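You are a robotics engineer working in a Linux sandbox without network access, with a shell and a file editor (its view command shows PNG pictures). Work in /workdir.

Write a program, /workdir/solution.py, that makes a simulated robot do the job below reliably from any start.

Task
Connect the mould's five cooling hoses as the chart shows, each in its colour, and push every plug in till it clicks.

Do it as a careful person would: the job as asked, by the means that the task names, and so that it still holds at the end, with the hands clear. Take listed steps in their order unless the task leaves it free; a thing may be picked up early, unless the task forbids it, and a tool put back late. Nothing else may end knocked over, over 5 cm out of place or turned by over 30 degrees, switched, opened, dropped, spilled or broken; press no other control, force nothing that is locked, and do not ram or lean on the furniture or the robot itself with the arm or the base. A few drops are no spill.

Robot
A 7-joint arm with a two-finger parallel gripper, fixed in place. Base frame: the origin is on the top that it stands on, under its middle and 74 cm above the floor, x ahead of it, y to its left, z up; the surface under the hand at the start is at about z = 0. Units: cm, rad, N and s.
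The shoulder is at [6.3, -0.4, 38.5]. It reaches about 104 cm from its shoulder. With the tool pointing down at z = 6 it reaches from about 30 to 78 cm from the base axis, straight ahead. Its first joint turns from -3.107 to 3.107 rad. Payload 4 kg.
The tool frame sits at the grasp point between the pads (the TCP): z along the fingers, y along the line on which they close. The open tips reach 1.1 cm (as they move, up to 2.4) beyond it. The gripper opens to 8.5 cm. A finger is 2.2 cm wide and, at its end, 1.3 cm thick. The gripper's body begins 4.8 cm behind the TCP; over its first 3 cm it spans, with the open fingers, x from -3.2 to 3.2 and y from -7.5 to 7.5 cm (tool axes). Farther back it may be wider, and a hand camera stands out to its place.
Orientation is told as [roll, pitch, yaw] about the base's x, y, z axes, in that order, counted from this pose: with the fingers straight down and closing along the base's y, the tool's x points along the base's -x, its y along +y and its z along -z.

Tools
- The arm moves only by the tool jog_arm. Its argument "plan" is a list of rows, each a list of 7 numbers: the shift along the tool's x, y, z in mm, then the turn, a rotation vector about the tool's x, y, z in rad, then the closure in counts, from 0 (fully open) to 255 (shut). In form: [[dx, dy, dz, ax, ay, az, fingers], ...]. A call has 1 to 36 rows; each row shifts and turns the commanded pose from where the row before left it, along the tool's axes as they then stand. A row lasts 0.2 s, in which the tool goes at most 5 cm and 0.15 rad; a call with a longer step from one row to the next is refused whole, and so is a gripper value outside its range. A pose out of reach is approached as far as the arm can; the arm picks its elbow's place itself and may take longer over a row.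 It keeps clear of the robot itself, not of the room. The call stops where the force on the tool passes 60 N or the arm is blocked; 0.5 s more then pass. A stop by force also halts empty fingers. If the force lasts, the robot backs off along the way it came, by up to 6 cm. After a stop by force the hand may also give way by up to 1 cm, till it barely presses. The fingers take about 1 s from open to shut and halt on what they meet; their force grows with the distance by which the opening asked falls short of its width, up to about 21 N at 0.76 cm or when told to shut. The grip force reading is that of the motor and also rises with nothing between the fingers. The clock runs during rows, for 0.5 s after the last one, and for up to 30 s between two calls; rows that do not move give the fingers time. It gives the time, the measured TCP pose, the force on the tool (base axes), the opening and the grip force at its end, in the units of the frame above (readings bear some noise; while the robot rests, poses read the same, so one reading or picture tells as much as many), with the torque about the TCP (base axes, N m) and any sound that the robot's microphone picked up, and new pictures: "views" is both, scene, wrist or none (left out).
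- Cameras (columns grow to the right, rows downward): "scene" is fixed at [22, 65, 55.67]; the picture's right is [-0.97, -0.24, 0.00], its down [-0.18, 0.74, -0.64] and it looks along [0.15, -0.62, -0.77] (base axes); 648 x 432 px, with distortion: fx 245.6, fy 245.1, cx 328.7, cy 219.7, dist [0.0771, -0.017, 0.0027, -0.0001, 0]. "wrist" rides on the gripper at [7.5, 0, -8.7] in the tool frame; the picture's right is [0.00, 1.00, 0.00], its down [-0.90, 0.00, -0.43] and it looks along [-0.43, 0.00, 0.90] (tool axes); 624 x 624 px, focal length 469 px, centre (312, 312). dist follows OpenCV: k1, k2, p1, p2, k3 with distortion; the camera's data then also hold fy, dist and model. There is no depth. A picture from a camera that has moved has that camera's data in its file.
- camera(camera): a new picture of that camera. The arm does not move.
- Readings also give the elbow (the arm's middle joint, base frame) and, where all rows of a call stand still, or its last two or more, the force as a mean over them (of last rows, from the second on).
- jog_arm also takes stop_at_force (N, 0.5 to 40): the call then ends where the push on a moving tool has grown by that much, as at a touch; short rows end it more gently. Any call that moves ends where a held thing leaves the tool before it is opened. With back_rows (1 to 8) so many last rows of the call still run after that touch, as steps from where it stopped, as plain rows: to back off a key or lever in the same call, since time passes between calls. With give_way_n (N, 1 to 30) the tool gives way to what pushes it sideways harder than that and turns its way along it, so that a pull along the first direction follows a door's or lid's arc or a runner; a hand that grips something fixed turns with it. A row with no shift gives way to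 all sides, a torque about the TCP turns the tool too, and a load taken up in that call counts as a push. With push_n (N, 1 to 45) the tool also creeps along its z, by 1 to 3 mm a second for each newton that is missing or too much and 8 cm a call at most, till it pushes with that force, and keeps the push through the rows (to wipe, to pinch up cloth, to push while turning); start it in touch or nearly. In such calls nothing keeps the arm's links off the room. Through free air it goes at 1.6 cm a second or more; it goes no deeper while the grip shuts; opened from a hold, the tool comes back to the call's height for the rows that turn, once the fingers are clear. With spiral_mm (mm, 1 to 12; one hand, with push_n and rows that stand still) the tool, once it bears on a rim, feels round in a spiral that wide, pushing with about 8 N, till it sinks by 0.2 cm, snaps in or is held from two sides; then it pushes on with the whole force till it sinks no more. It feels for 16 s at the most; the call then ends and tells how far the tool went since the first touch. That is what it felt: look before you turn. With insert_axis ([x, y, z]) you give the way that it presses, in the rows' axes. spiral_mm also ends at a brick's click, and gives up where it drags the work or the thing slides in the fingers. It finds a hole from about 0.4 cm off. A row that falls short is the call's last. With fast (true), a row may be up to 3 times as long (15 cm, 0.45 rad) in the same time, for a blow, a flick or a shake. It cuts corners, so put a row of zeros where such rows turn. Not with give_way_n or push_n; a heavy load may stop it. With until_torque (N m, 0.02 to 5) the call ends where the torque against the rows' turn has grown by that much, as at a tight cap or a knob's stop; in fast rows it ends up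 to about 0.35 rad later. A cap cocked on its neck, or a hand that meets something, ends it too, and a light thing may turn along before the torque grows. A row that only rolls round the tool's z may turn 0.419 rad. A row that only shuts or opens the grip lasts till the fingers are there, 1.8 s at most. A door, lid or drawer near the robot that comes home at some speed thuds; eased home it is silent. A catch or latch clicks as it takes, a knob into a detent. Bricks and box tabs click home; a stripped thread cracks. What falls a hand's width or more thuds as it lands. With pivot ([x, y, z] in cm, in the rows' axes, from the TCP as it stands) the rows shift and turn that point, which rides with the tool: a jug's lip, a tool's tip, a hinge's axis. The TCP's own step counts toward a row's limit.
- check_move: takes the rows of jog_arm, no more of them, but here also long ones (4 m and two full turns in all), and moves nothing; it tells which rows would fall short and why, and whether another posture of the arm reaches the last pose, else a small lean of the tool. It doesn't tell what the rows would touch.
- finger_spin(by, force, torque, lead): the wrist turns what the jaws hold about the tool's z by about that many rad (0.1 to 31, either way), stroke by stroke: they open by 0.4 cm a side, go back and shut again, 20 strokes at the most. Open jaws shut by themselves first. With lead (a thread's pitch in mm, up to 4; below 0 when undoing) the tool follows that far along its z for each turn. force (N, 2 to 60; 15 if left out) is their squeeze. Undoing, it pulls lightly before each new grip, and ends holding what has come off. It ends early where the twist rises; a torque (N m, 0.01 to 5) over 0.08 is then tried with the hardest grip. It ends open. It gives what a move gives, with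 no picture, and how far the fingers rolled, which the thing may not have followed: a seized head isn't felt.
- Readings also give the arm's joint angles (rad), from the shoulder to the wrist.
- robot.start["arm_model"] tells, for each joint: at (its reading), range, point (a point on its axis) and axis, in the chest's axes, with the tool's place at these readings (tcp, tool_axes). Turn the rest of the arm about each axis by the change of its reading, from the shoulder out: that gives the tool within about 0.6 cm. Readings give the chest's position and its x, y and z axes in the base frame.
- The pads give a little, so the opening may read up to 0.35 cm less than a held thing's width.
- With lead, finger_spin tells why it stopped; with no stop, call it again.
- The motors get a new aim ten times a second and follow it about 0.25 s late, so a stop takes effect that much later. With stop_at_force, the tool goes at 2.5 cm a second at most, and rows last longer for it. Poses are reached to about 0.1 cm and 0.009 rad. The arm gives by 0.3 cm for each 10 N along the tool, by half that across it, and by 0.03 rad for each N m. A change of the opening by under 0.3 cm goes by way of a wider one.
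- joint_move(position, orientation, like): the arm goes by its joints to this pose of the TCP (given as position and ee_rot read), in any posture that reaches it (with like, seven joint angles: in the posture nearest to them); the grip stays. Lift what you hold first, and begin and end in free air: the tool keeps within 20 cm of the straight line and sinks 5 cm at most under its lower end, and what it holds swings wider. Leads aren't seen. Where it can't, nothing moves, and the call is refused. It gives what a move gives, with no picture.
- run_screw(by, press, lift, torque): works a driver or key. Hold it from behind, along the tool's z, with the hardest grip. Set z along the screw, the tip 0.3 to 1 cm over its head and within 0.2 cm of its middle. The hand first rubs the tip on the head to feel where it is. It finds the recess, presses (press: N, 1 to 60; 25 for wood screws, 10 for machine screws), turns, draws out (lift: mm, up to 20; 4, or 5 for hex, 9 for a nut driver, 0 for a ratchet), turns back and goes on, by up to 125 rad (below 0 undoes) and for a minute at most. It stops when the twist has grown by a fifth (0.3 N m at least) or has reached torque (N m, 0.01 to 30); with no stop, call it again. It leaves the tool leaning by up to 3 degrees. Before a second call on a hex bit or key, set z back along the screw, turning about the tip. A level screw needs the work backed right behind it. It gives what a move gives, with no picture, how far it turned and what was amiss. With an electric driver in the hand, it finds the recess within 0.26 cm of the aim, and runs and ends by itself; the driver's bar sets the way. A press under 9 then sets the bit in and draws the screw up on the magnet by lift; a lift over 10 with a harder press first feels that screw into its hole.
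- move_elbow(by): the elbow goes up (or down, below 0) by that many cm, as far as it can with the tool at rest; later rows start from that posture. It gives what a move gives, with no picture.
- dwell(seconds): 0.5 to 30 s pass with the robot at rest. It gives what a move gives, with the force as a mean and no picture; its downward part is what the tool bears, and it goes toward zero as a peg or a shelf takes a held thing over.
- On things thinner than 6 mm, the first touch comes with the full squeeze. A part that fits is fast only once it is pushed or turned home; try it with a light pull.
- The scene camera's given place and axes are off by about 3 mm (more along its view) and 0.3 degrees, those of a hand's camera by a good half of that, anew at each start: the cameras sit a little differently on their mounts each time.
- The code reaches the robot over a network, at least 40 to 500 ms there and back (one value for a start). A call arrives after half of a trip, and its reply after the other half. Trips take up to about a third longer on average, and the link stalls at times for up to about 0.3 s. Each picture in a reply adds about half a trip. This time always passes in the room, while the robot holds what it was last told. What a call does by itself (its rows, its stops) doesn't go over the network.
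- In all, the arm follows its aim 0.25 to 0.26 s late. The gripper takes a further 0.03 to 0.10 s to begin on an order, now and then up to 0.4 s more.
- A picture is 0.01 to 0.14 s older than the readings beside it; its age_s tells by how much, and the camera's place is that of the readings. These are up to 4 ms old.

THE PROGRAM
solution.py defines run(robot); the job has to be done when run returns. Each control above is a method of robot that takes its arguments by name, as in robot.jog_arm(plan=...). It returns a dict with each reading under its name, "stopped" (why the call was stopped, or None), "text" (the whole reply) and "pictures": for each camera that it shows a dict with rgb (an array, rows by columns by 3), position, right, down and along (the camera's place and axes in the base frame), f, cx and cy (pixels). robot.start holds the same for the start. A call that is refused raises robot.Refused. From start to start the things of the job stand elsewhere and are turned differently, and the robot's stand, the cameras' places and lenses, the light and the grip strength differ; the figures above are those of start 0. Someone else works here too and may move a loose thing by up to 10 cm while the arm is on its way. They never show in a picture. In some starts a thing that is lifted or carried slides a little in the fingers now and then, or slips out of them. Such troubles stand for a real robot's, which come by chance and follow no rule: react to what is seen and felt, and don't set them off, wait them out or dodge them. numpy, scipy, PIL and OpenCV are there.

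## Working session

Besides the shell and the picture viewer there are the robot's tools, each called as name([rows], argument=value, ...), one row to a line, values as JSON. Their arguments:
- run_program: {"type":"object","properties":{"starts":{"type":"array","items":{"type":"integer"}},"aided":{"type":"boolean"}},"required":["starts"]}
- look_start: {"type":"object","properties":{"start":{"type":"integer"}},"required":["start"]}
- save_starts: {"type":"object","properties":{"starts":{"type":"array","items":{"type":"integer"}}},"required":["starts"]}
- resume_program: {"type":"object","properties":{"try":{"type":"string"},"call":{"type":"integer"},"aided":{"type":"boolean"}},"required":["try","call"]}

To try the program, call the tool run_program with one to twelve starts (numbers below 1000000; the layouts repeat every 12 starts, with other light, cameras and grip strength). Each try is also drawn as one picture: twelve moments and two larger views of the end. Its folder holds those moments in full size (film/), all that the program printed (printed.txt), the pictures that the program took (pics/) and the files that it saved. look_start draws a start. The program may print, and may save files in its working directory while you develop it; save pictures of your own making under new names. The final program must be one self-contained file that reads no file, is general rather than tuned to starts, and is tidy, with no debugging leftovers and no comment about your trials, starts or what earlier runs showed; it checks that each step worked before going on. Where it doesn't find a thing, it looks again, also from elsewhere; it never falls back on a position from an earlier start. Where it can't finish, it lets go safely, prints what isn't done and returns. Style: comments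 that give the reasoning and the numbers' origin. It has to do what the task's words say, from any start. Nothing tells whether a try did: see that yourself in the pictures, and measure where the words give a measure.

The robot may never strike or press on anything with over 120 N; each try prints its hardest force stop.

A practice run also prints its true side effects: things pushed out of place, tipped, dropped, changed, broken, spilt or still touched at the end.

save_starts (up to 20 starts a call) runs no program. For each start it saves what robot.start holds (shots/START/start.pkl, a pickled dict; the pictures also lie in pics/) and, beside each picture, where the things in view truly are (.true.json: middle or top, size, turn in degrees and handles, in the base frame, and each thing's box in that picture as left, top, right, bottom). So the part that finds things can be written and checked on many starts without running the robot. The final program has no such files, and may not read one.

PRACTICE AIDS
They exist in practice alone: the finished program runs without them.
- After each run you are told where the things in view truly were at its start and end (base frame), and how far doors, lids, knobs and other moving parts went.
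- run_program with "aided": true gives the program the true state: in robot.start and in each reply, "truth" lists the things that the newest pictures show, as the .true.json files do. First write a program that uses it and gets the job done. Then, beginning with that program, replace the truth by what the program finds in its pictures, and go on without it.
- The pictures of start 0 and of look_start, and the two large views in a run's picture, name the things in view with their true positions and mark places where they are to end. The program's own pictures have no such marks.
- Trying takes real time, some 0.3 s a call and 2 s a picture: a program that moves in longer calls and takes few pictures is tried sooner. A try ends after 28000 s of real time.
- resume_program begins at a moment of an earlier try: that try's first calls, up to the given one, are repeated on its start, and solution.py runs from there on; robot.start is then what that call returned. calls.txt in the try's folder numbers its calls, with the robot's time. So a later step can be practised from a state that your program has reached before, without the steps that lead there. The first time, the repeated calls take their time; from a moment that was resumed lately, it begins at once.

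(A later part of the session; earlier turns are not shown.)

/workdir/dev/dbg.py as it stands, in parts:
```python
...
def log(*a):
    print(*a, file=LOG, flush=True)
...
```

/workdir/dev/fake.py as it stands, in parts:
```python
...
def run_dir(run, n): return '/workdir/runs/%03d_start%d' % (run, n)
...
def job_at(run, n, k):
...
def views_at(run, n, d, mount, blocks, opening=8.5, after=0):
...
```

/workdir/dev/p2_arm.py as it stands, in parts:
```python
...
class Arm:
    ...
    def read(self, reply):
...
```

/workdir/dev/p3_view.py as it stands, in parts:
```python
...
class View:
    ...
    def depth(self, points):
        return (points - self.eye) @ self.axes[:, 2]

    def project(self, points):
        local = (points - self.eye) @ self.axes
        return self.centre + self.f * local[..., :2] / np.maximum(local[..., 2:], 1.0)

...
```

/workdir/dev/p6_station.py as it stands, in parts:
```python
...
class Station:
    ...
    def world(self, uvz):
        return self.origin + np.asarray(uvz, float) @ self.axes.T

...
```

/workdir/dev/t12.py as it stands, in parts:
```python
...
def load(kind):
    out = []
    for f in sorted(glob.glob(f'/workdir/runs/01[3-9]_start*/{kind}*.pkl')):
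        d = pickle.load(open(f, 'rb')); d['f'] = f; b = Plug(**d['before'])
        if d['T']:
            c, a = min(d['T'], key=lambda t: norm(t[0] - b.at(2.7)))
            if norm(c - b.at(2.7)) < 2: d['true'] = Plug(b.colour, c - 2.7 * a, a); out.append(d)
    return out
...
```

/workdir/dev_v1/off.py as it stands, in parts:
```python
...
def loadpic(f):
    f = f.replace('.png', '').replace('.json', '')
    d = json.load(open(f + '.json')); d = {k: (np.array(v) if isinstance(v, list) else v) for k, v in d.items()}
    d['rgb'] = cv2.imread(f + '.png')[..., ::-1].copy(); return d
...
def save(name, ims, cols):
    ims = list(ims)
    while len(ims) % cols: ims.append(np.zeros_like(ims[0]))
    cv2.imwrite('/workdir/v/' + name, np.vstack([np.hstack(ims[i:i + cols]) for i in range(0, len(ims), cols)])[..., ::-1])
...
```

```bash
cd /workdir; cp -r dev dev_v2; cat > dev/lg.sh <<'EOF'
# condensed log: lg.sh run start from to width
grep -v '^  prove\|^  pull\|^  scene\|^calib' runs/$1_start$2/log.txt | awk '/^    [rb]|^  (push|at grip|opening|side|close|held)/{sub(/^ +/,""); printf " | %s", $0; next} {printf "\n%s", $0}' | sed -e 's/ top [0-9]*//g; s/ cpu [0-9]*//; s/  */ /g; s/stopped in row \([0-9]*\)[^|]*/STOP\1 /g; s/\[ /[/g' | cut -c1-${5:-250} | sed -n "$3,$4p"
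EOF
sh dev/lg.sh 015 21 14 80 330
```

```text
CONNECT red 1 C price 2.9 risk 0.9 lean 25 | close score 0.92 moved [0. 0.01 0. ] [-0. -0. 0.01] | at grip [-0. -0.02 0.01] None | opening 1.49 | side 90 fall -10 | held score 0.80 moved [0.09 0.08 0.06] [0.02 -0. -0.05] | push 9 [0.09 0.08 -0.81] False | push 20 [0.07 0.06 -1.44] snap True
survey 8 4 views t 554 | red 0.31 5 D | red 0.25 C 2 | blue 0.29 B 3 | blue 0.18 [-22 23 1] 0.88 [25 26 1] 0.71 | black 0.25 shown 0.88 [-15 10 1] 0.76 [15 5 1] 0.73
CONNECT blue 0 6 price 2.6 risk 0.4 lean 45 | close score 0.90 moved [0.02 0.01 -0. ] [-0.01 -0. 0.01] | at grip [0.04 0.06 0.04] None | opening 1.49 | side 120 fall 40 | held score 0.68 moved [0.01 0.01 0.14] [0. -0.01 -0. ] | push 9 [0.02 -0.05 -0.79] False | push 20 [0.02 -0.12 -1.59] snap True
survey 9 4 views t 638 | red 0.36 5 D | red 0.27 2 C | blue 0.35 3 B | blue 0.16 6 [19 20 1] 0.84 | black 0.27 [15 5 1] 0.60 [-15 10 1] 0.77
CONNECT blue 1 A price 1.3 risk 0.0 lean 45 | close score 0.94 moved [0.08 -0.03 -0.07] [0. -0. -0.] | at grip [0.05 0.07 0.07] None | opening 1.47 | side 90 fall 0 | held score 0.92 moved [-0.01 0.08 0. ] [0.01 -0.01 -0.01] | push 9 [-0.03 -0.06 -0.79] False | push 20 [-0.04 -0.06 -1.42] snap True
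survey 10 4 views t 714 | red 0.44 5 D | red 0.26 2 C | blue 0.35 B 3 | blue 0.23 6 A | black 0.29 [15 5 1] 0.76 [-15 10 1] 0.76
 shift black price 0.5 1.9 turn -0 rise 5 [-12.02 9.28 2.73] -> [-16.07 19.45 3.02]
SHIFT black | at grip [0.02 -0.05 0. ] None
STOPPED STOP1 | opening 0.62
TROUBLE the lift was stopped: STOP5 
survey 11 4 views t 767 | red 0.48 5 D | red 0.21 2 C | blue 0.28 B 3 | blue 0.21 A 6 | black 0.29 [15 5 1] 0.65 [-15 11 1] 0.78
CONNECT black 1 1 price 4.9 risk 2.4 lean 12 | close score 0.81 moved [0.07 0.03 0.04] [-0. -0. 0.01] | at grip [0.03 -0.03 -0.03] None | opening 1.76
TROUBLE the fingers didn't close on what they were to take
survey 12 7 views t 841 | red 0.23 D 5 | red 0.19 2 C | blue 0.26 3 B | blue 0.22 A 6 | black 0.31 [15 5 1] 0.68 [-15 11 1] 0.75
 shift black price 0.4 1.7 turn 11 rise 5 [-14.87 11.16 2.73] -> [-19.4 18.08 3.02]
SHIFT black | at grip [-0.02 -0. -0.01] None | opening 1.48
STOPPED the held thing left the tool; the commanded pose is now the measured one at 870.6
TROUBLE the arm was stopped: the held thing left the tool; the commanded pose is now the measured one
survey 13 7 views t 913 | red 0.23 D 5 | red 0.19 C 2 | blue 0.26 B 3 | blue 0.22 6 A | black 0.30 [15 5 1] 0.65 [-15 12 1] 0.78
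CONNECT black 1 1 price 7.2 risk 4.8 lean 12 | close score 0.82 moved [0.11 0.01 0.06] [-0. 0. 0.01] | at grip [-0.03 -0.01 -0.05] None | opening 1.76
TROUBLE the fingers didn't close on what they were to take
survey 14 7 views t 988 | red 0.24 5 D | red 0.19 C 2 | blue 0.23 3 B | blue 0.22 A 6 | black 0.31 [15 5 1] 0.67 [-15 12 1] 0.77
 shift black price 0.4 1.7 turn 3 rise 5 [-9.15 10.49 2.57] -> [-13.42 19.7 2.8 ]
SHIFT black | at grip [-0.01 -0.03 -0.05] None | opening 0.63
TROUBLE the lift was stopped: STOP4 
survey 15 7 views t 1057 | red 0.20 5 D | red 0.18 C 2 | blue 0.24 3 B | blue 0.20 A 6 | black 0.29 [15 5 1] 0.61 [-15 13 1] 0.76
CONNECT black 1 1 price 10.3 risk 7.8 lean 12 | close score 0.87 moved [0.1 0.05 0.02] [-0. -0. 0.] | at grip [0.03 0.02 -0.03] None | opening 1.78
TROUBLE the fingers didn't close on what they were to take
survey 16 7 views t 1130 | red 0.23 5 D | red 0.19 C 2 | blue 0.26 3 B | blue 0.21 6 A | black 0.29 [15 5 1] 0.62 [-15 13 1] 0.78
 shift black price 0.4 1.4 turn 6 rise 5 [-4.93 9.79 2.49] -> [-9.25 18.33 2.72]
SHIFT black | at grip [-0. 0.01 0.06] None | opening 0.67
STOPPED the force on the tool passed its limit at 77 N (the readings are from after the stop); the commanded pose is now the measured one at 1163.3
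TROUBLE the arm was stopped: the force on the tool passed its limit at 77 N (the readings are from after the stop); the commanded pose is now the measured one
survey 17 7 views t 1210 | red 0.20 5 D | red 0.19 2 C | blue 0.25 3 B | blue 0.20 A 6 | black 0.31 shown 0.88 [-12 19 1] 0.70 [15 5 1] 0.62
CONNECT black 0 1 price 2.3 risk 0.1 lean 45 | close score 0.89 moved [0.17 0.02 -0.23] [-0.02 -0.01 0.02] | at grip [-0.1 -0.05 0.01] None | opening 1.47
HEARD thud at 1254.7
STOPPED the held thing left the tool; the commanded pose is now the measured one at 1254.7
TROUBLE the arm was stopped: the held thing left the tool; the commanded pose is now the measured one
survey 18 7 views t 1292 | red 0.26 5 D | red 0.18 2 C | blue 0.30 3 B | blue 0.23 A 6 | black 0.32 [-15 11 1] 0.69 [15 5 1] 0.77
 shift black price 0.5 3.6 turn 3 rise 5 [-12.02 10.12 2.73] -> [-16.12 20.33 3.02]
SHIFT black | at grip [-0.05 0.02 -0.05] None | opening 0.65
TROUBLE the lift was stopped: STOP4 
survey 19 7 views t 1364 | red 0.22 5 D | red 0.19 2 C | blue 0.26 3 B | blue 0.21 A 6 | black 0.35 [15 5 1] 0.62 [-15 8 1] 0.59
GIVING UP the work doesn't get on
END ['2', '3', '5', '6', 'A', 'B', 'C', 'D']
```

View /workdir/runs/015_start21/film.png

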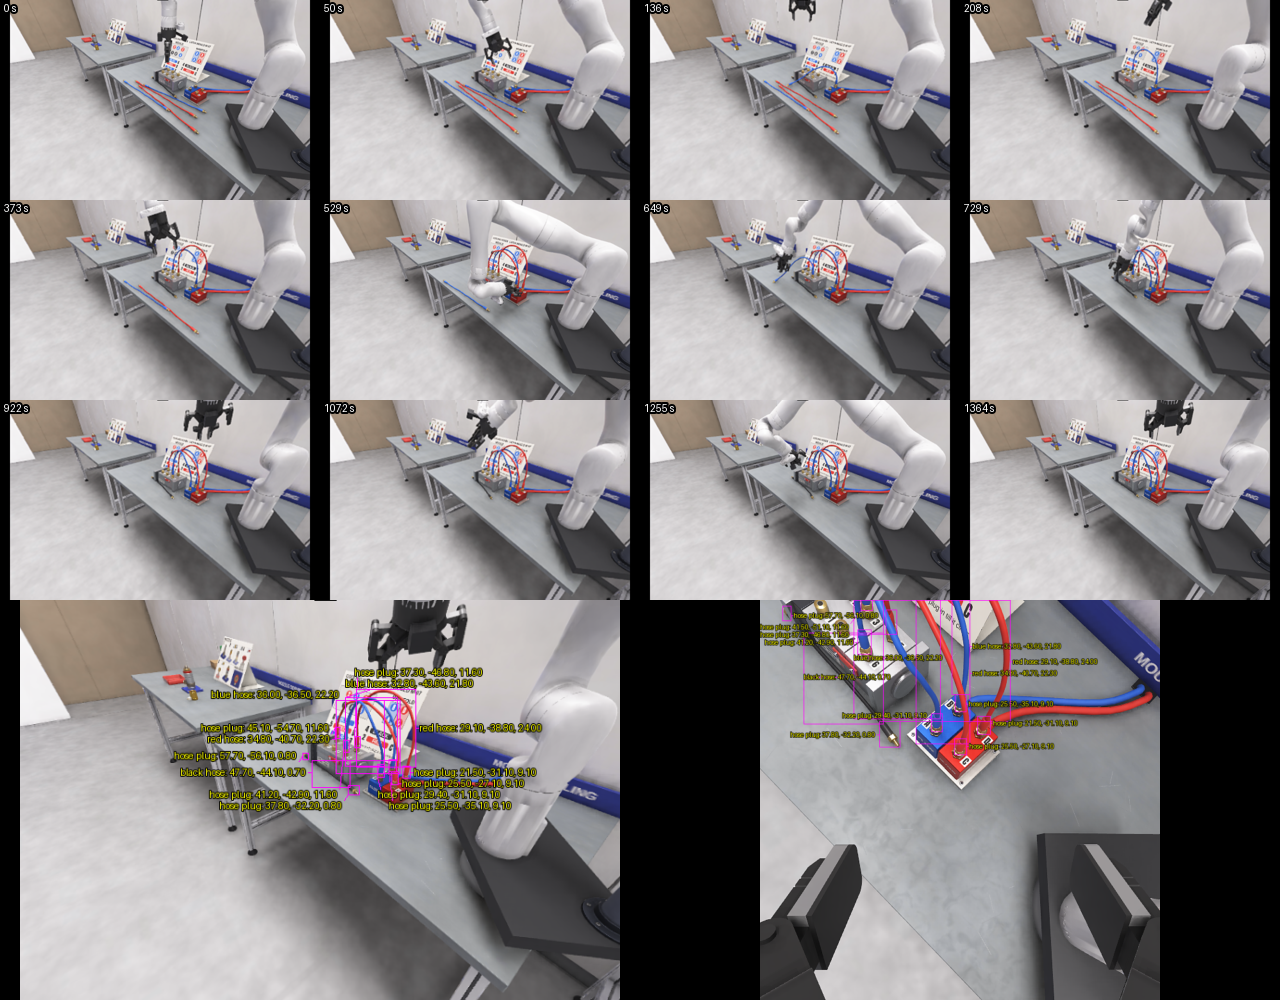

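```bash
cd /workdir/dev; cat > t16.py <<'EOF'
exec(open('/workdir/dev/fake.py').read())
import sys
# t16.py run start k u v z half : crops round a point from close/held k (negative: survey -k)
run, n = int(sys.argv[1]), int(sys.argv[2]); job = job_at(run, n, 1); st = job.station; ims = []
at = st.world([float(x) for x in sys.argv[4:7]]); half = float(sys.argv[7])
for k in map(int, sys.argv[3].split(',')):
    f = run_dir(run, n) + '/survey%02d.pkl' % -k if k < 0 else glob.glob(run_dir(run, n) + '/[ch]*%02d.pkl' % k)[0]
    d = pickle.load(open(f, 'rb'))
    for v in views_at(run, n, d, st.mount, st.blocks.boxes):
        c = v.project(at); h = half * v.f / v.depth(at)
        if not (0 < c[0] < 624 and 0 < c[1] < 624): continue
        s = 200 / h; ims.append(cv2.warpAffine(loadpic(v.file)['rgb'], np.array([[s, 0, 200 - s * c[0]], [0, s, 200 - s * c[1]]]), (400, 400), flags=cv2.INTER_CUBIC))
save('a.jpg', ims[:12], min(4, len(ims)))
EOF
ls ../runs/015_start21/close*; python3 t16.py 15 21 17,-12 12 5.5 1 7
```

```text
../runs/015_start21/close01.pkl
../runs/015_start21/close03.pkl
../runs/015_start21/close05.pkl
../runs/015_start21/close07.pkl
../runs/015_start21/close09.pkl
../runs/015_start21/close11.pkl
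../runs/015_start21/close13.pkl
../runs/015_start21/close15.pkl
../runs/015_start21/close17.pkl
../runs/015_start21/close18.pkl
../runs/015_start21/close19.pkl
../runs/015_start21/close20.pkl
```

View /workdir/v/a.jpg

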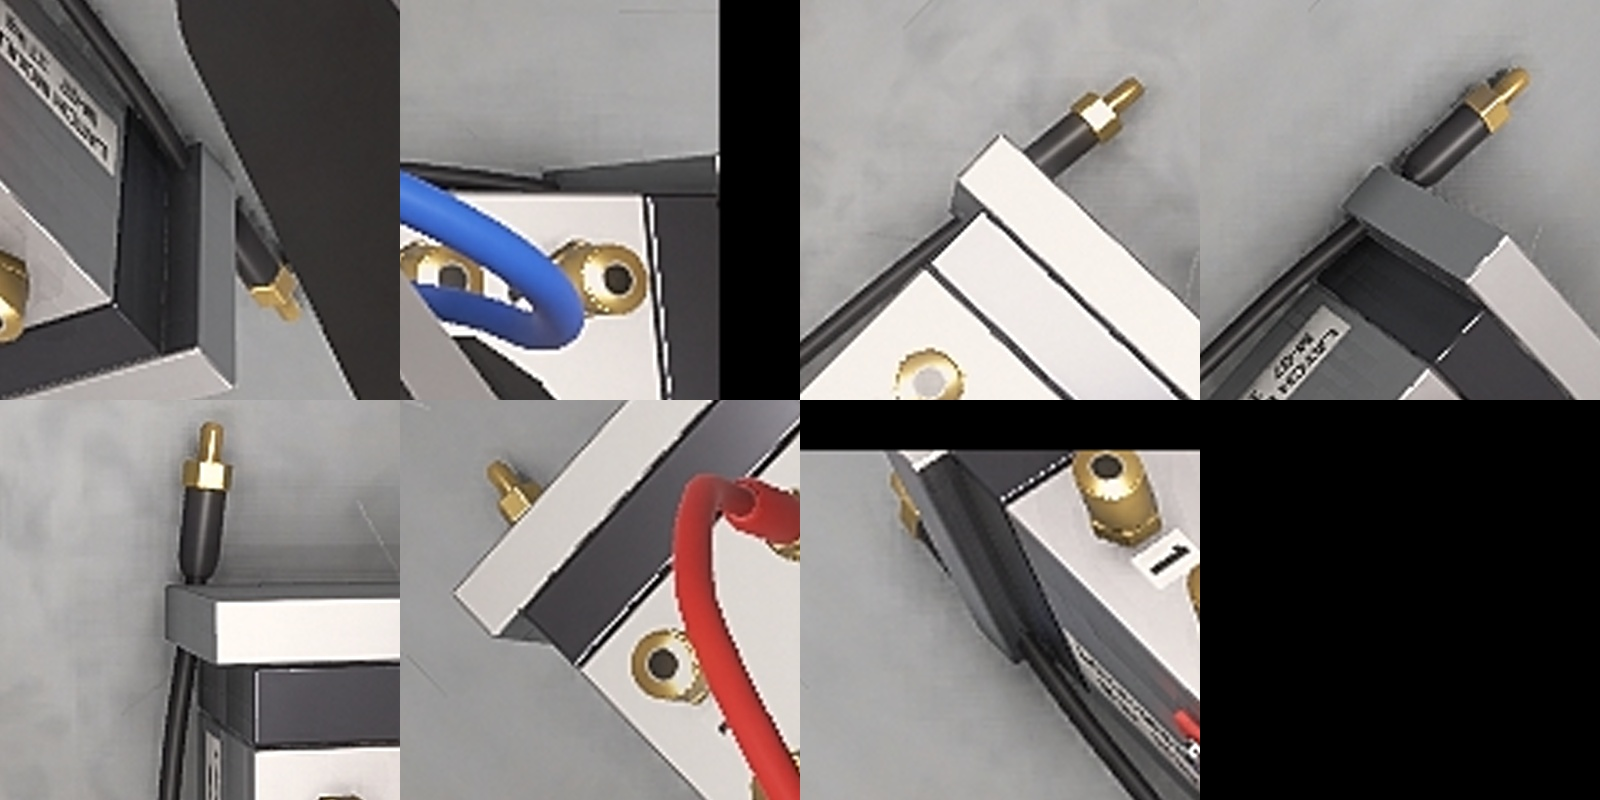

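```bash
cd /workdir; for s in 12 13 14 15 16 17 18 19 20 22 23; do echo "== $s: $(grep -c SHIFT runs/015_start$s/log.txt) shifts $(grep -c '^survey' runs/015_start$s/log.txt) surveys $(grep -c 'push 9' runs/015_start$s/log.txt) pokes $(grep -c refused runs/015_start$s/log.txt) refused $(grep END runs/015_start$s/log.txt | sed 's/.*cpu/cpu/')"; sh dev/lg.sh 015 $s 1 200 420 | grep -B1 '^TROUBLE\|^HEARD\|^no way' | grep -v '^--\|^TROUBLE' | sed 's/moved \[[^]]*\] \[[^]]*\]//'; done
```

```text
== 12: 2 shifts 14 surveys 12 pokes 0 refused cpu 129
CONNECT red 0 2 price 5.3 risk 2.0 lean 12 | close score 0.91  | at grip [-0.01 -0.12 -0.06] None | opening 1.76
== 13: 3 shifts 14 surveys 16 pokes 0 refused cpu 123
== 14: 3 shifts 14 surveys 14 pokes 0 refused cpu 124
== 15: 4 shifts 16 surveys 13 pokes 0 refused cpu 142
CONNECT red 1 C price 3.3 risk 1.8 lean 12 | close score 0.90  | at grip [0.03 0.03 0.09] None | opening 1.79
== 16: 1 shifts 13 surveys 10 pokes 0 refused cpu 115
CONNECT black 1 1 price 6.0 risk 2.5 lean 12 | close score 0.82  | at grip [0.05 0.02 0.08] None | opening 1.74
== 17: 5 shifts 16 surveys 13 pokes 2 refused cpu 153
SHIFT black | at grip [-0.1 0.03 -0.63] STOP9 
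SHIFT black | at grip [-0.19 0.06 -0.62] STOP9 
== 18: 0 shifts 12 surveys 15 pokes 0 refused cpu 117

no way to look from [-26. 33. 44.]
CONNECT blue 1 B price 3.8 risk 0.5 lean 45 | close score 0.89  
== 19: 2 shifts 13 surveys 10 pokes 0 refused cpu 114

no way to look from [-12.46 43.24 68. ]
no way to look from [-30.03 33.51 68. ]
no way to look from [-12.46 43.24 68. ]
== 20: 0 shifts 12 surveys 20 pokes 0 refused cpu 102
== 22: 4 shifts 15 surveys 14 pokes 0 refused cpu 135
SHIFT red | at grip [-0.09 -0.02 -0. ] None | opening 0.0
== 23: 7 shifts 19 surveys 16 pokes 0 refused cpu 173
 regrip 1.87 | push 20 [-0.05 0.37 -2.14] True | push 32 [-0.05 0.38 -2.12] True
SHIFT blue | at grip [-0.11 0.07 -1.29] STOP8 
SHIFT blue | at grip [-0. -0.08 -1.76] STOP6 
SHIFT blue | at grip [0.03 0.09 -2.01] STOP6 
SHIFT black | at grip [0.02 0.12 -0.63] STOP10 
```

```bash
cd /workdir; sh dev/lg.sh 015 23 1 26 520 | sed 's/moved //g'; grep -h refused runs/015_start17/log.txt
```

```text
survey 1 7 views t 84 | red 0.14 [20 11 1] 0.91 [-35 10 1] 0.90 | red 0.21 [26 21 1] 0.61 [-28 14 1] 0.86 | blue 0.13 [-35 24 1] 0.88 [12 24 1] 0.91 | blue 0.22 [-15 22 1] 0.86 [3 -12 3] 0.57 | black 0.28 [-24 8 1] 0.72 [7 7 1] 0.64
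 shift blue price 1.4 0.0 turn 69 rise 19 [0.88 8.54 9.02] -> [-18.35 20. 3.01]
SHIFT blue | at grip [0.06 -0.02 0.05] None | opening 0.6
survey 2 4 views t 157 | red 0.11 [20 11 1] 0.91 [-35 10 1] 0.88 | red 0.22 [26 21 1] 0.68 [-28 11 1] 0.68 | blue 0.19 [-14 11 1] 0.88 [3 12 1] 0.88 | blue 0.14 [-35 24 1] 0.87 [12 24 1] 0.90 | black 0.25 [-24 8 1] 0.69 [7 7 1] 0.62
CONNECT blue 0 B price 4.8 risk 0.7 lean 45 | close score 0.91 [0.01 -0.05 0.09] [-0. -0.01 0. ] | at grip [0.03 -0.04 -0.02] None | opening 1.49 | side 105 fall 40 | held score 0.89 [0.06 -0.03 0.04] [0.02 -0.01 -0.02] | push 9 [-0.06 0.05 -0.82] False | push 20 [-0.04 0.1 -1.54] snap True
survey 3 4 views t 252 | red 0.14 [20 11 1] 0.89 [-35 10 1] 0.89 | red 0.22 [-28 11 1] 0.68 [26 21 1] 0.75 | blue 0.19 [-14 11 1] 0.83 [3 12 1] 0.87 | blue 0.21 B [-4 23 1] 0.80 | black 0.28 [-24 8 1] 0.69 [7 7 1] 0.63
CONNECT blue 1 3 price 1.7 risk 0.0 lean 45 | close score 0.81 [0.06 -0. 0.07] [0. -0.01 -0. ] | at grip [-0.03 -0.07 -0.01] None | opening 1.47 | side 90 fall 180 | held score 0.76 [0.81 -0.01 0.78] [0. 0.07 -0.01] | push 9 [0. 0.02 -0.08] True | push 9 [-0.09 -0.11 -0.1 ] True | push 9 [-0.03 0.21 -0.16] True | push 9 [0.05 -0.53 -0.97] False | push 20 [0.04 -0.17 -1.46] True | push 32 [0.42 -0.74 -2.83] False
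 regrip 1.87 | push 20 [-0.05 0.37 -2.14] True | push 32 [-0.05 0.38 -2.12] True
TROUBLE the plug didn't click in socket 3
survey 4 4 views t 380 | red 0.13 [-35 10 1] 0.89 [20 11 1] 0.90 | red 0.23 [-28 11 1] 0.69 [26 21 1] 0.68 | blue 0.16 [-14 11 1] 0.89 [3 12 1] 0.89 | blue 0.20 B [3 2 9] 0.81 | black 0.26 [7 7 1] 0.63 [-24 8 1] 0.69
 shift blue price 0.5 0.8 turn 27 rise 17 [2.85 0.27 10.92] -> [3.26 16.16 4.16]
SHIFT blue | at grip [-0.11 0.07 -1.29] STOP8 
TROUBLE something is in the fingers' way
survey 5 7 views t 452 | red 0.13 [20 11 1] 0.91 [-35 10 1] 0.89 | red 0.19 [-28 11 1] 0.69 [26 21 1] 0.86 | blue 0.18 [3 12 1] 0.86 [-14 11 1] 0.88 | blue 0.19 B [3 2 9] 0.83 | black 0.25 [-24 8 1] 0.66 [7 7 1] 0.69
 shift blue price 0.5 2.8 turn 27 rise 17 [2.86 0.27 10.92] -> [3.26 16.16 4.16]
SHIFT blue | at grip [-0. -0.08 -1.76] STOP6 
TROUBLE something is in the fingers' way
survey 6 7 views t 524 | red 0.13 [20 11 1] 0.91 [-35 10 1] 0.89 | red 0.18 [26 21 1] 0.85 [-28 11 1] 0.69 | blue 0.17 [-14 11 1] 0.89 [3 12 1] 0.86 | blue 0.18 B [3 2 9] 0.83 | black 0.25 [7 7 1] 0.68 [-24 8 1] 0.64
 shift blue price 0.6 2.8 turn 33 rise 17 [1.32 -3.37 11.35] -> [-2.42 16.41 6.11]
SHIFT blue | at grip [0.03 0.09 -2.01] STOP6 
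TROUBLE something is in the fingers' way
survey 7 7 views t 599 | red 0.15 [20 11 1] 0.91 [-35 10 1] 0.89 | red 0.26 [-28 11 1] 0.68 [26 21 1] 0.57 | blue 0.18 [3 12 1] 0.84 [-14 11 1] 0.88 | blue 0.19 B [3 2 9] 0.82 | black 0.24 [7 7 1] 0.63 [-24 8 1] 0.71
 shift blue price 0.6 4.7 turn 33 rise 17 [0.72 -4.64 11.11] -> [-3.35 15.66 6.78]
SHIFT blue | at grip [-0.01 -0.09 0.06] None | opening 0.64
survey 8 4 views t 664 | red 0.13 [20 11 1] 0.89 [-35 10 1] 0.89 | red 0.46 shown 0.94 [-28 11 1] 0.70 [26 20 1] 0.00 | blue 0.18 [-14 11 1] 0.89 [3 12 1] 0.88 | blue 0.19 B [-3 21 1] 0.78 | black 0.26 [7 7 1] 0.66 [-24 8 1] 0.74
joint_move refused 0 9 [ 1.1   0.8  -0.19  1.73  1.39  0.41 -0.6 ] it found no way there; nothing moved
joint_move refused 4 12 [ 1.19  0.79 -0.2   1.71  1.25  0.65 -0.36] it found no way there; nothing moved
```

View /workdir/runs/015_start23/film.png

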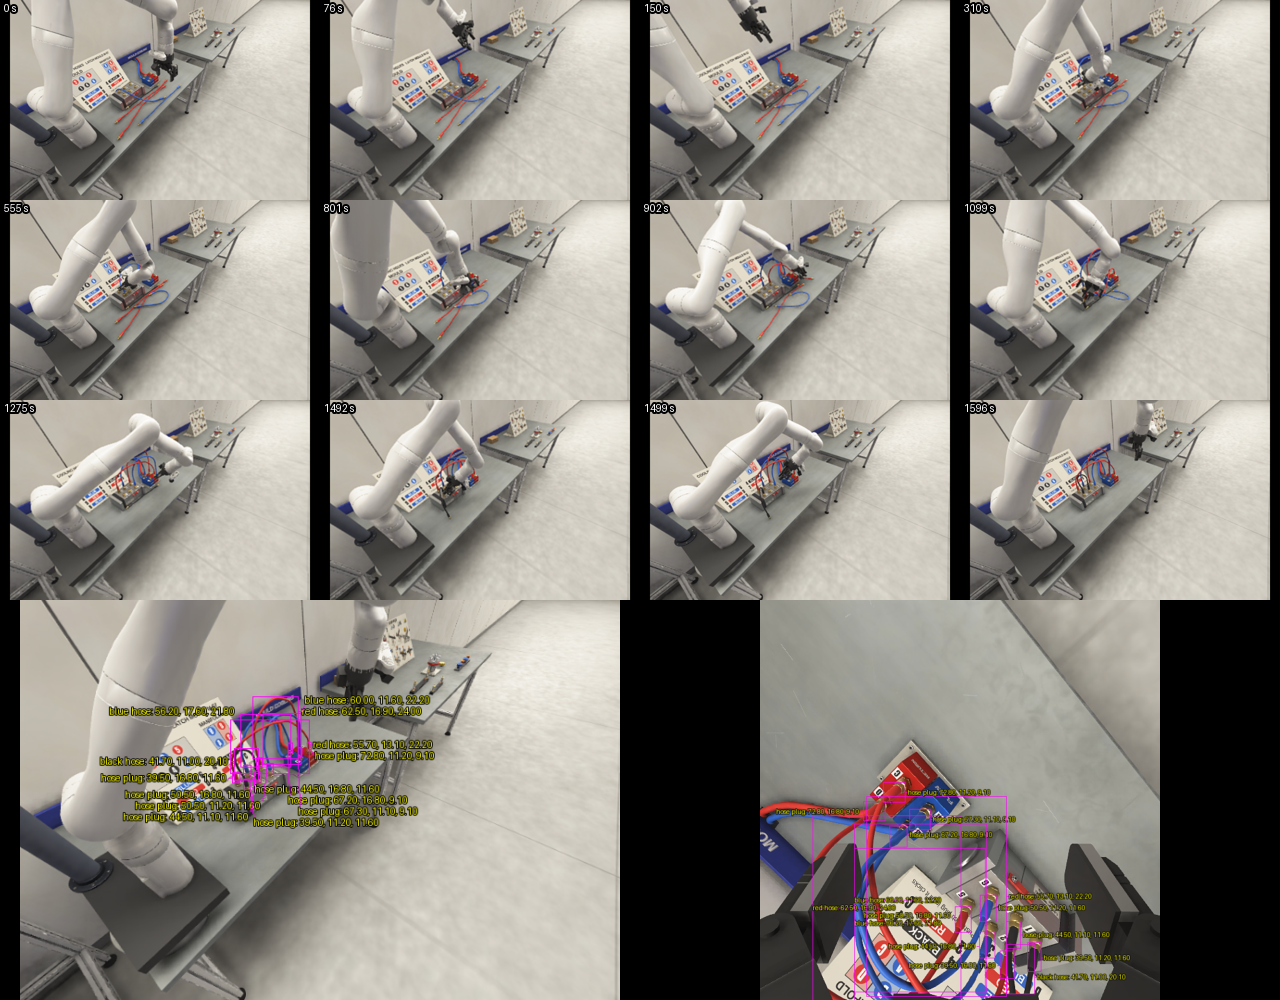

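```bash
cd /workdir; ls; ls dev; wc -l dev/p*.py
```

```text
__pycache__
dev
dev_v1
dev_v2
pics
runs
shots
solution.py
start0
v
base0.py
dbg.py
e1.py
e2.py
e3.py
e4.py
e5.py
e6.py
ed.py
fake.py
kin.py
lg.sh
mk.sh
mont.py
o.py
off.py
p1_geom.py
p2_arm.py
p3_view.py
p4_plug.py
p5_hold.py
p6_station.py
p7_plan.py
p8_job.py
st.py
station.pkl
t1.py
t10.py
t11.py
t12.py
t13.py
t14.py
t15.py
t16.py
t2.py
t3.py
t4.py
t5.py
t6.py
t7.py
t8.py
t9.py
u.py
  108 dev/p1_geom.py
  364 dev/p2_arm.py
  215 dev/p3_view.py
  381 dev/p4_plug.py
   67 dev/p5_hold.py
  163 dev/p6_station.py
  274 dev/p7_plan.py
  223 dev/p8_job.py
 1795 total
```

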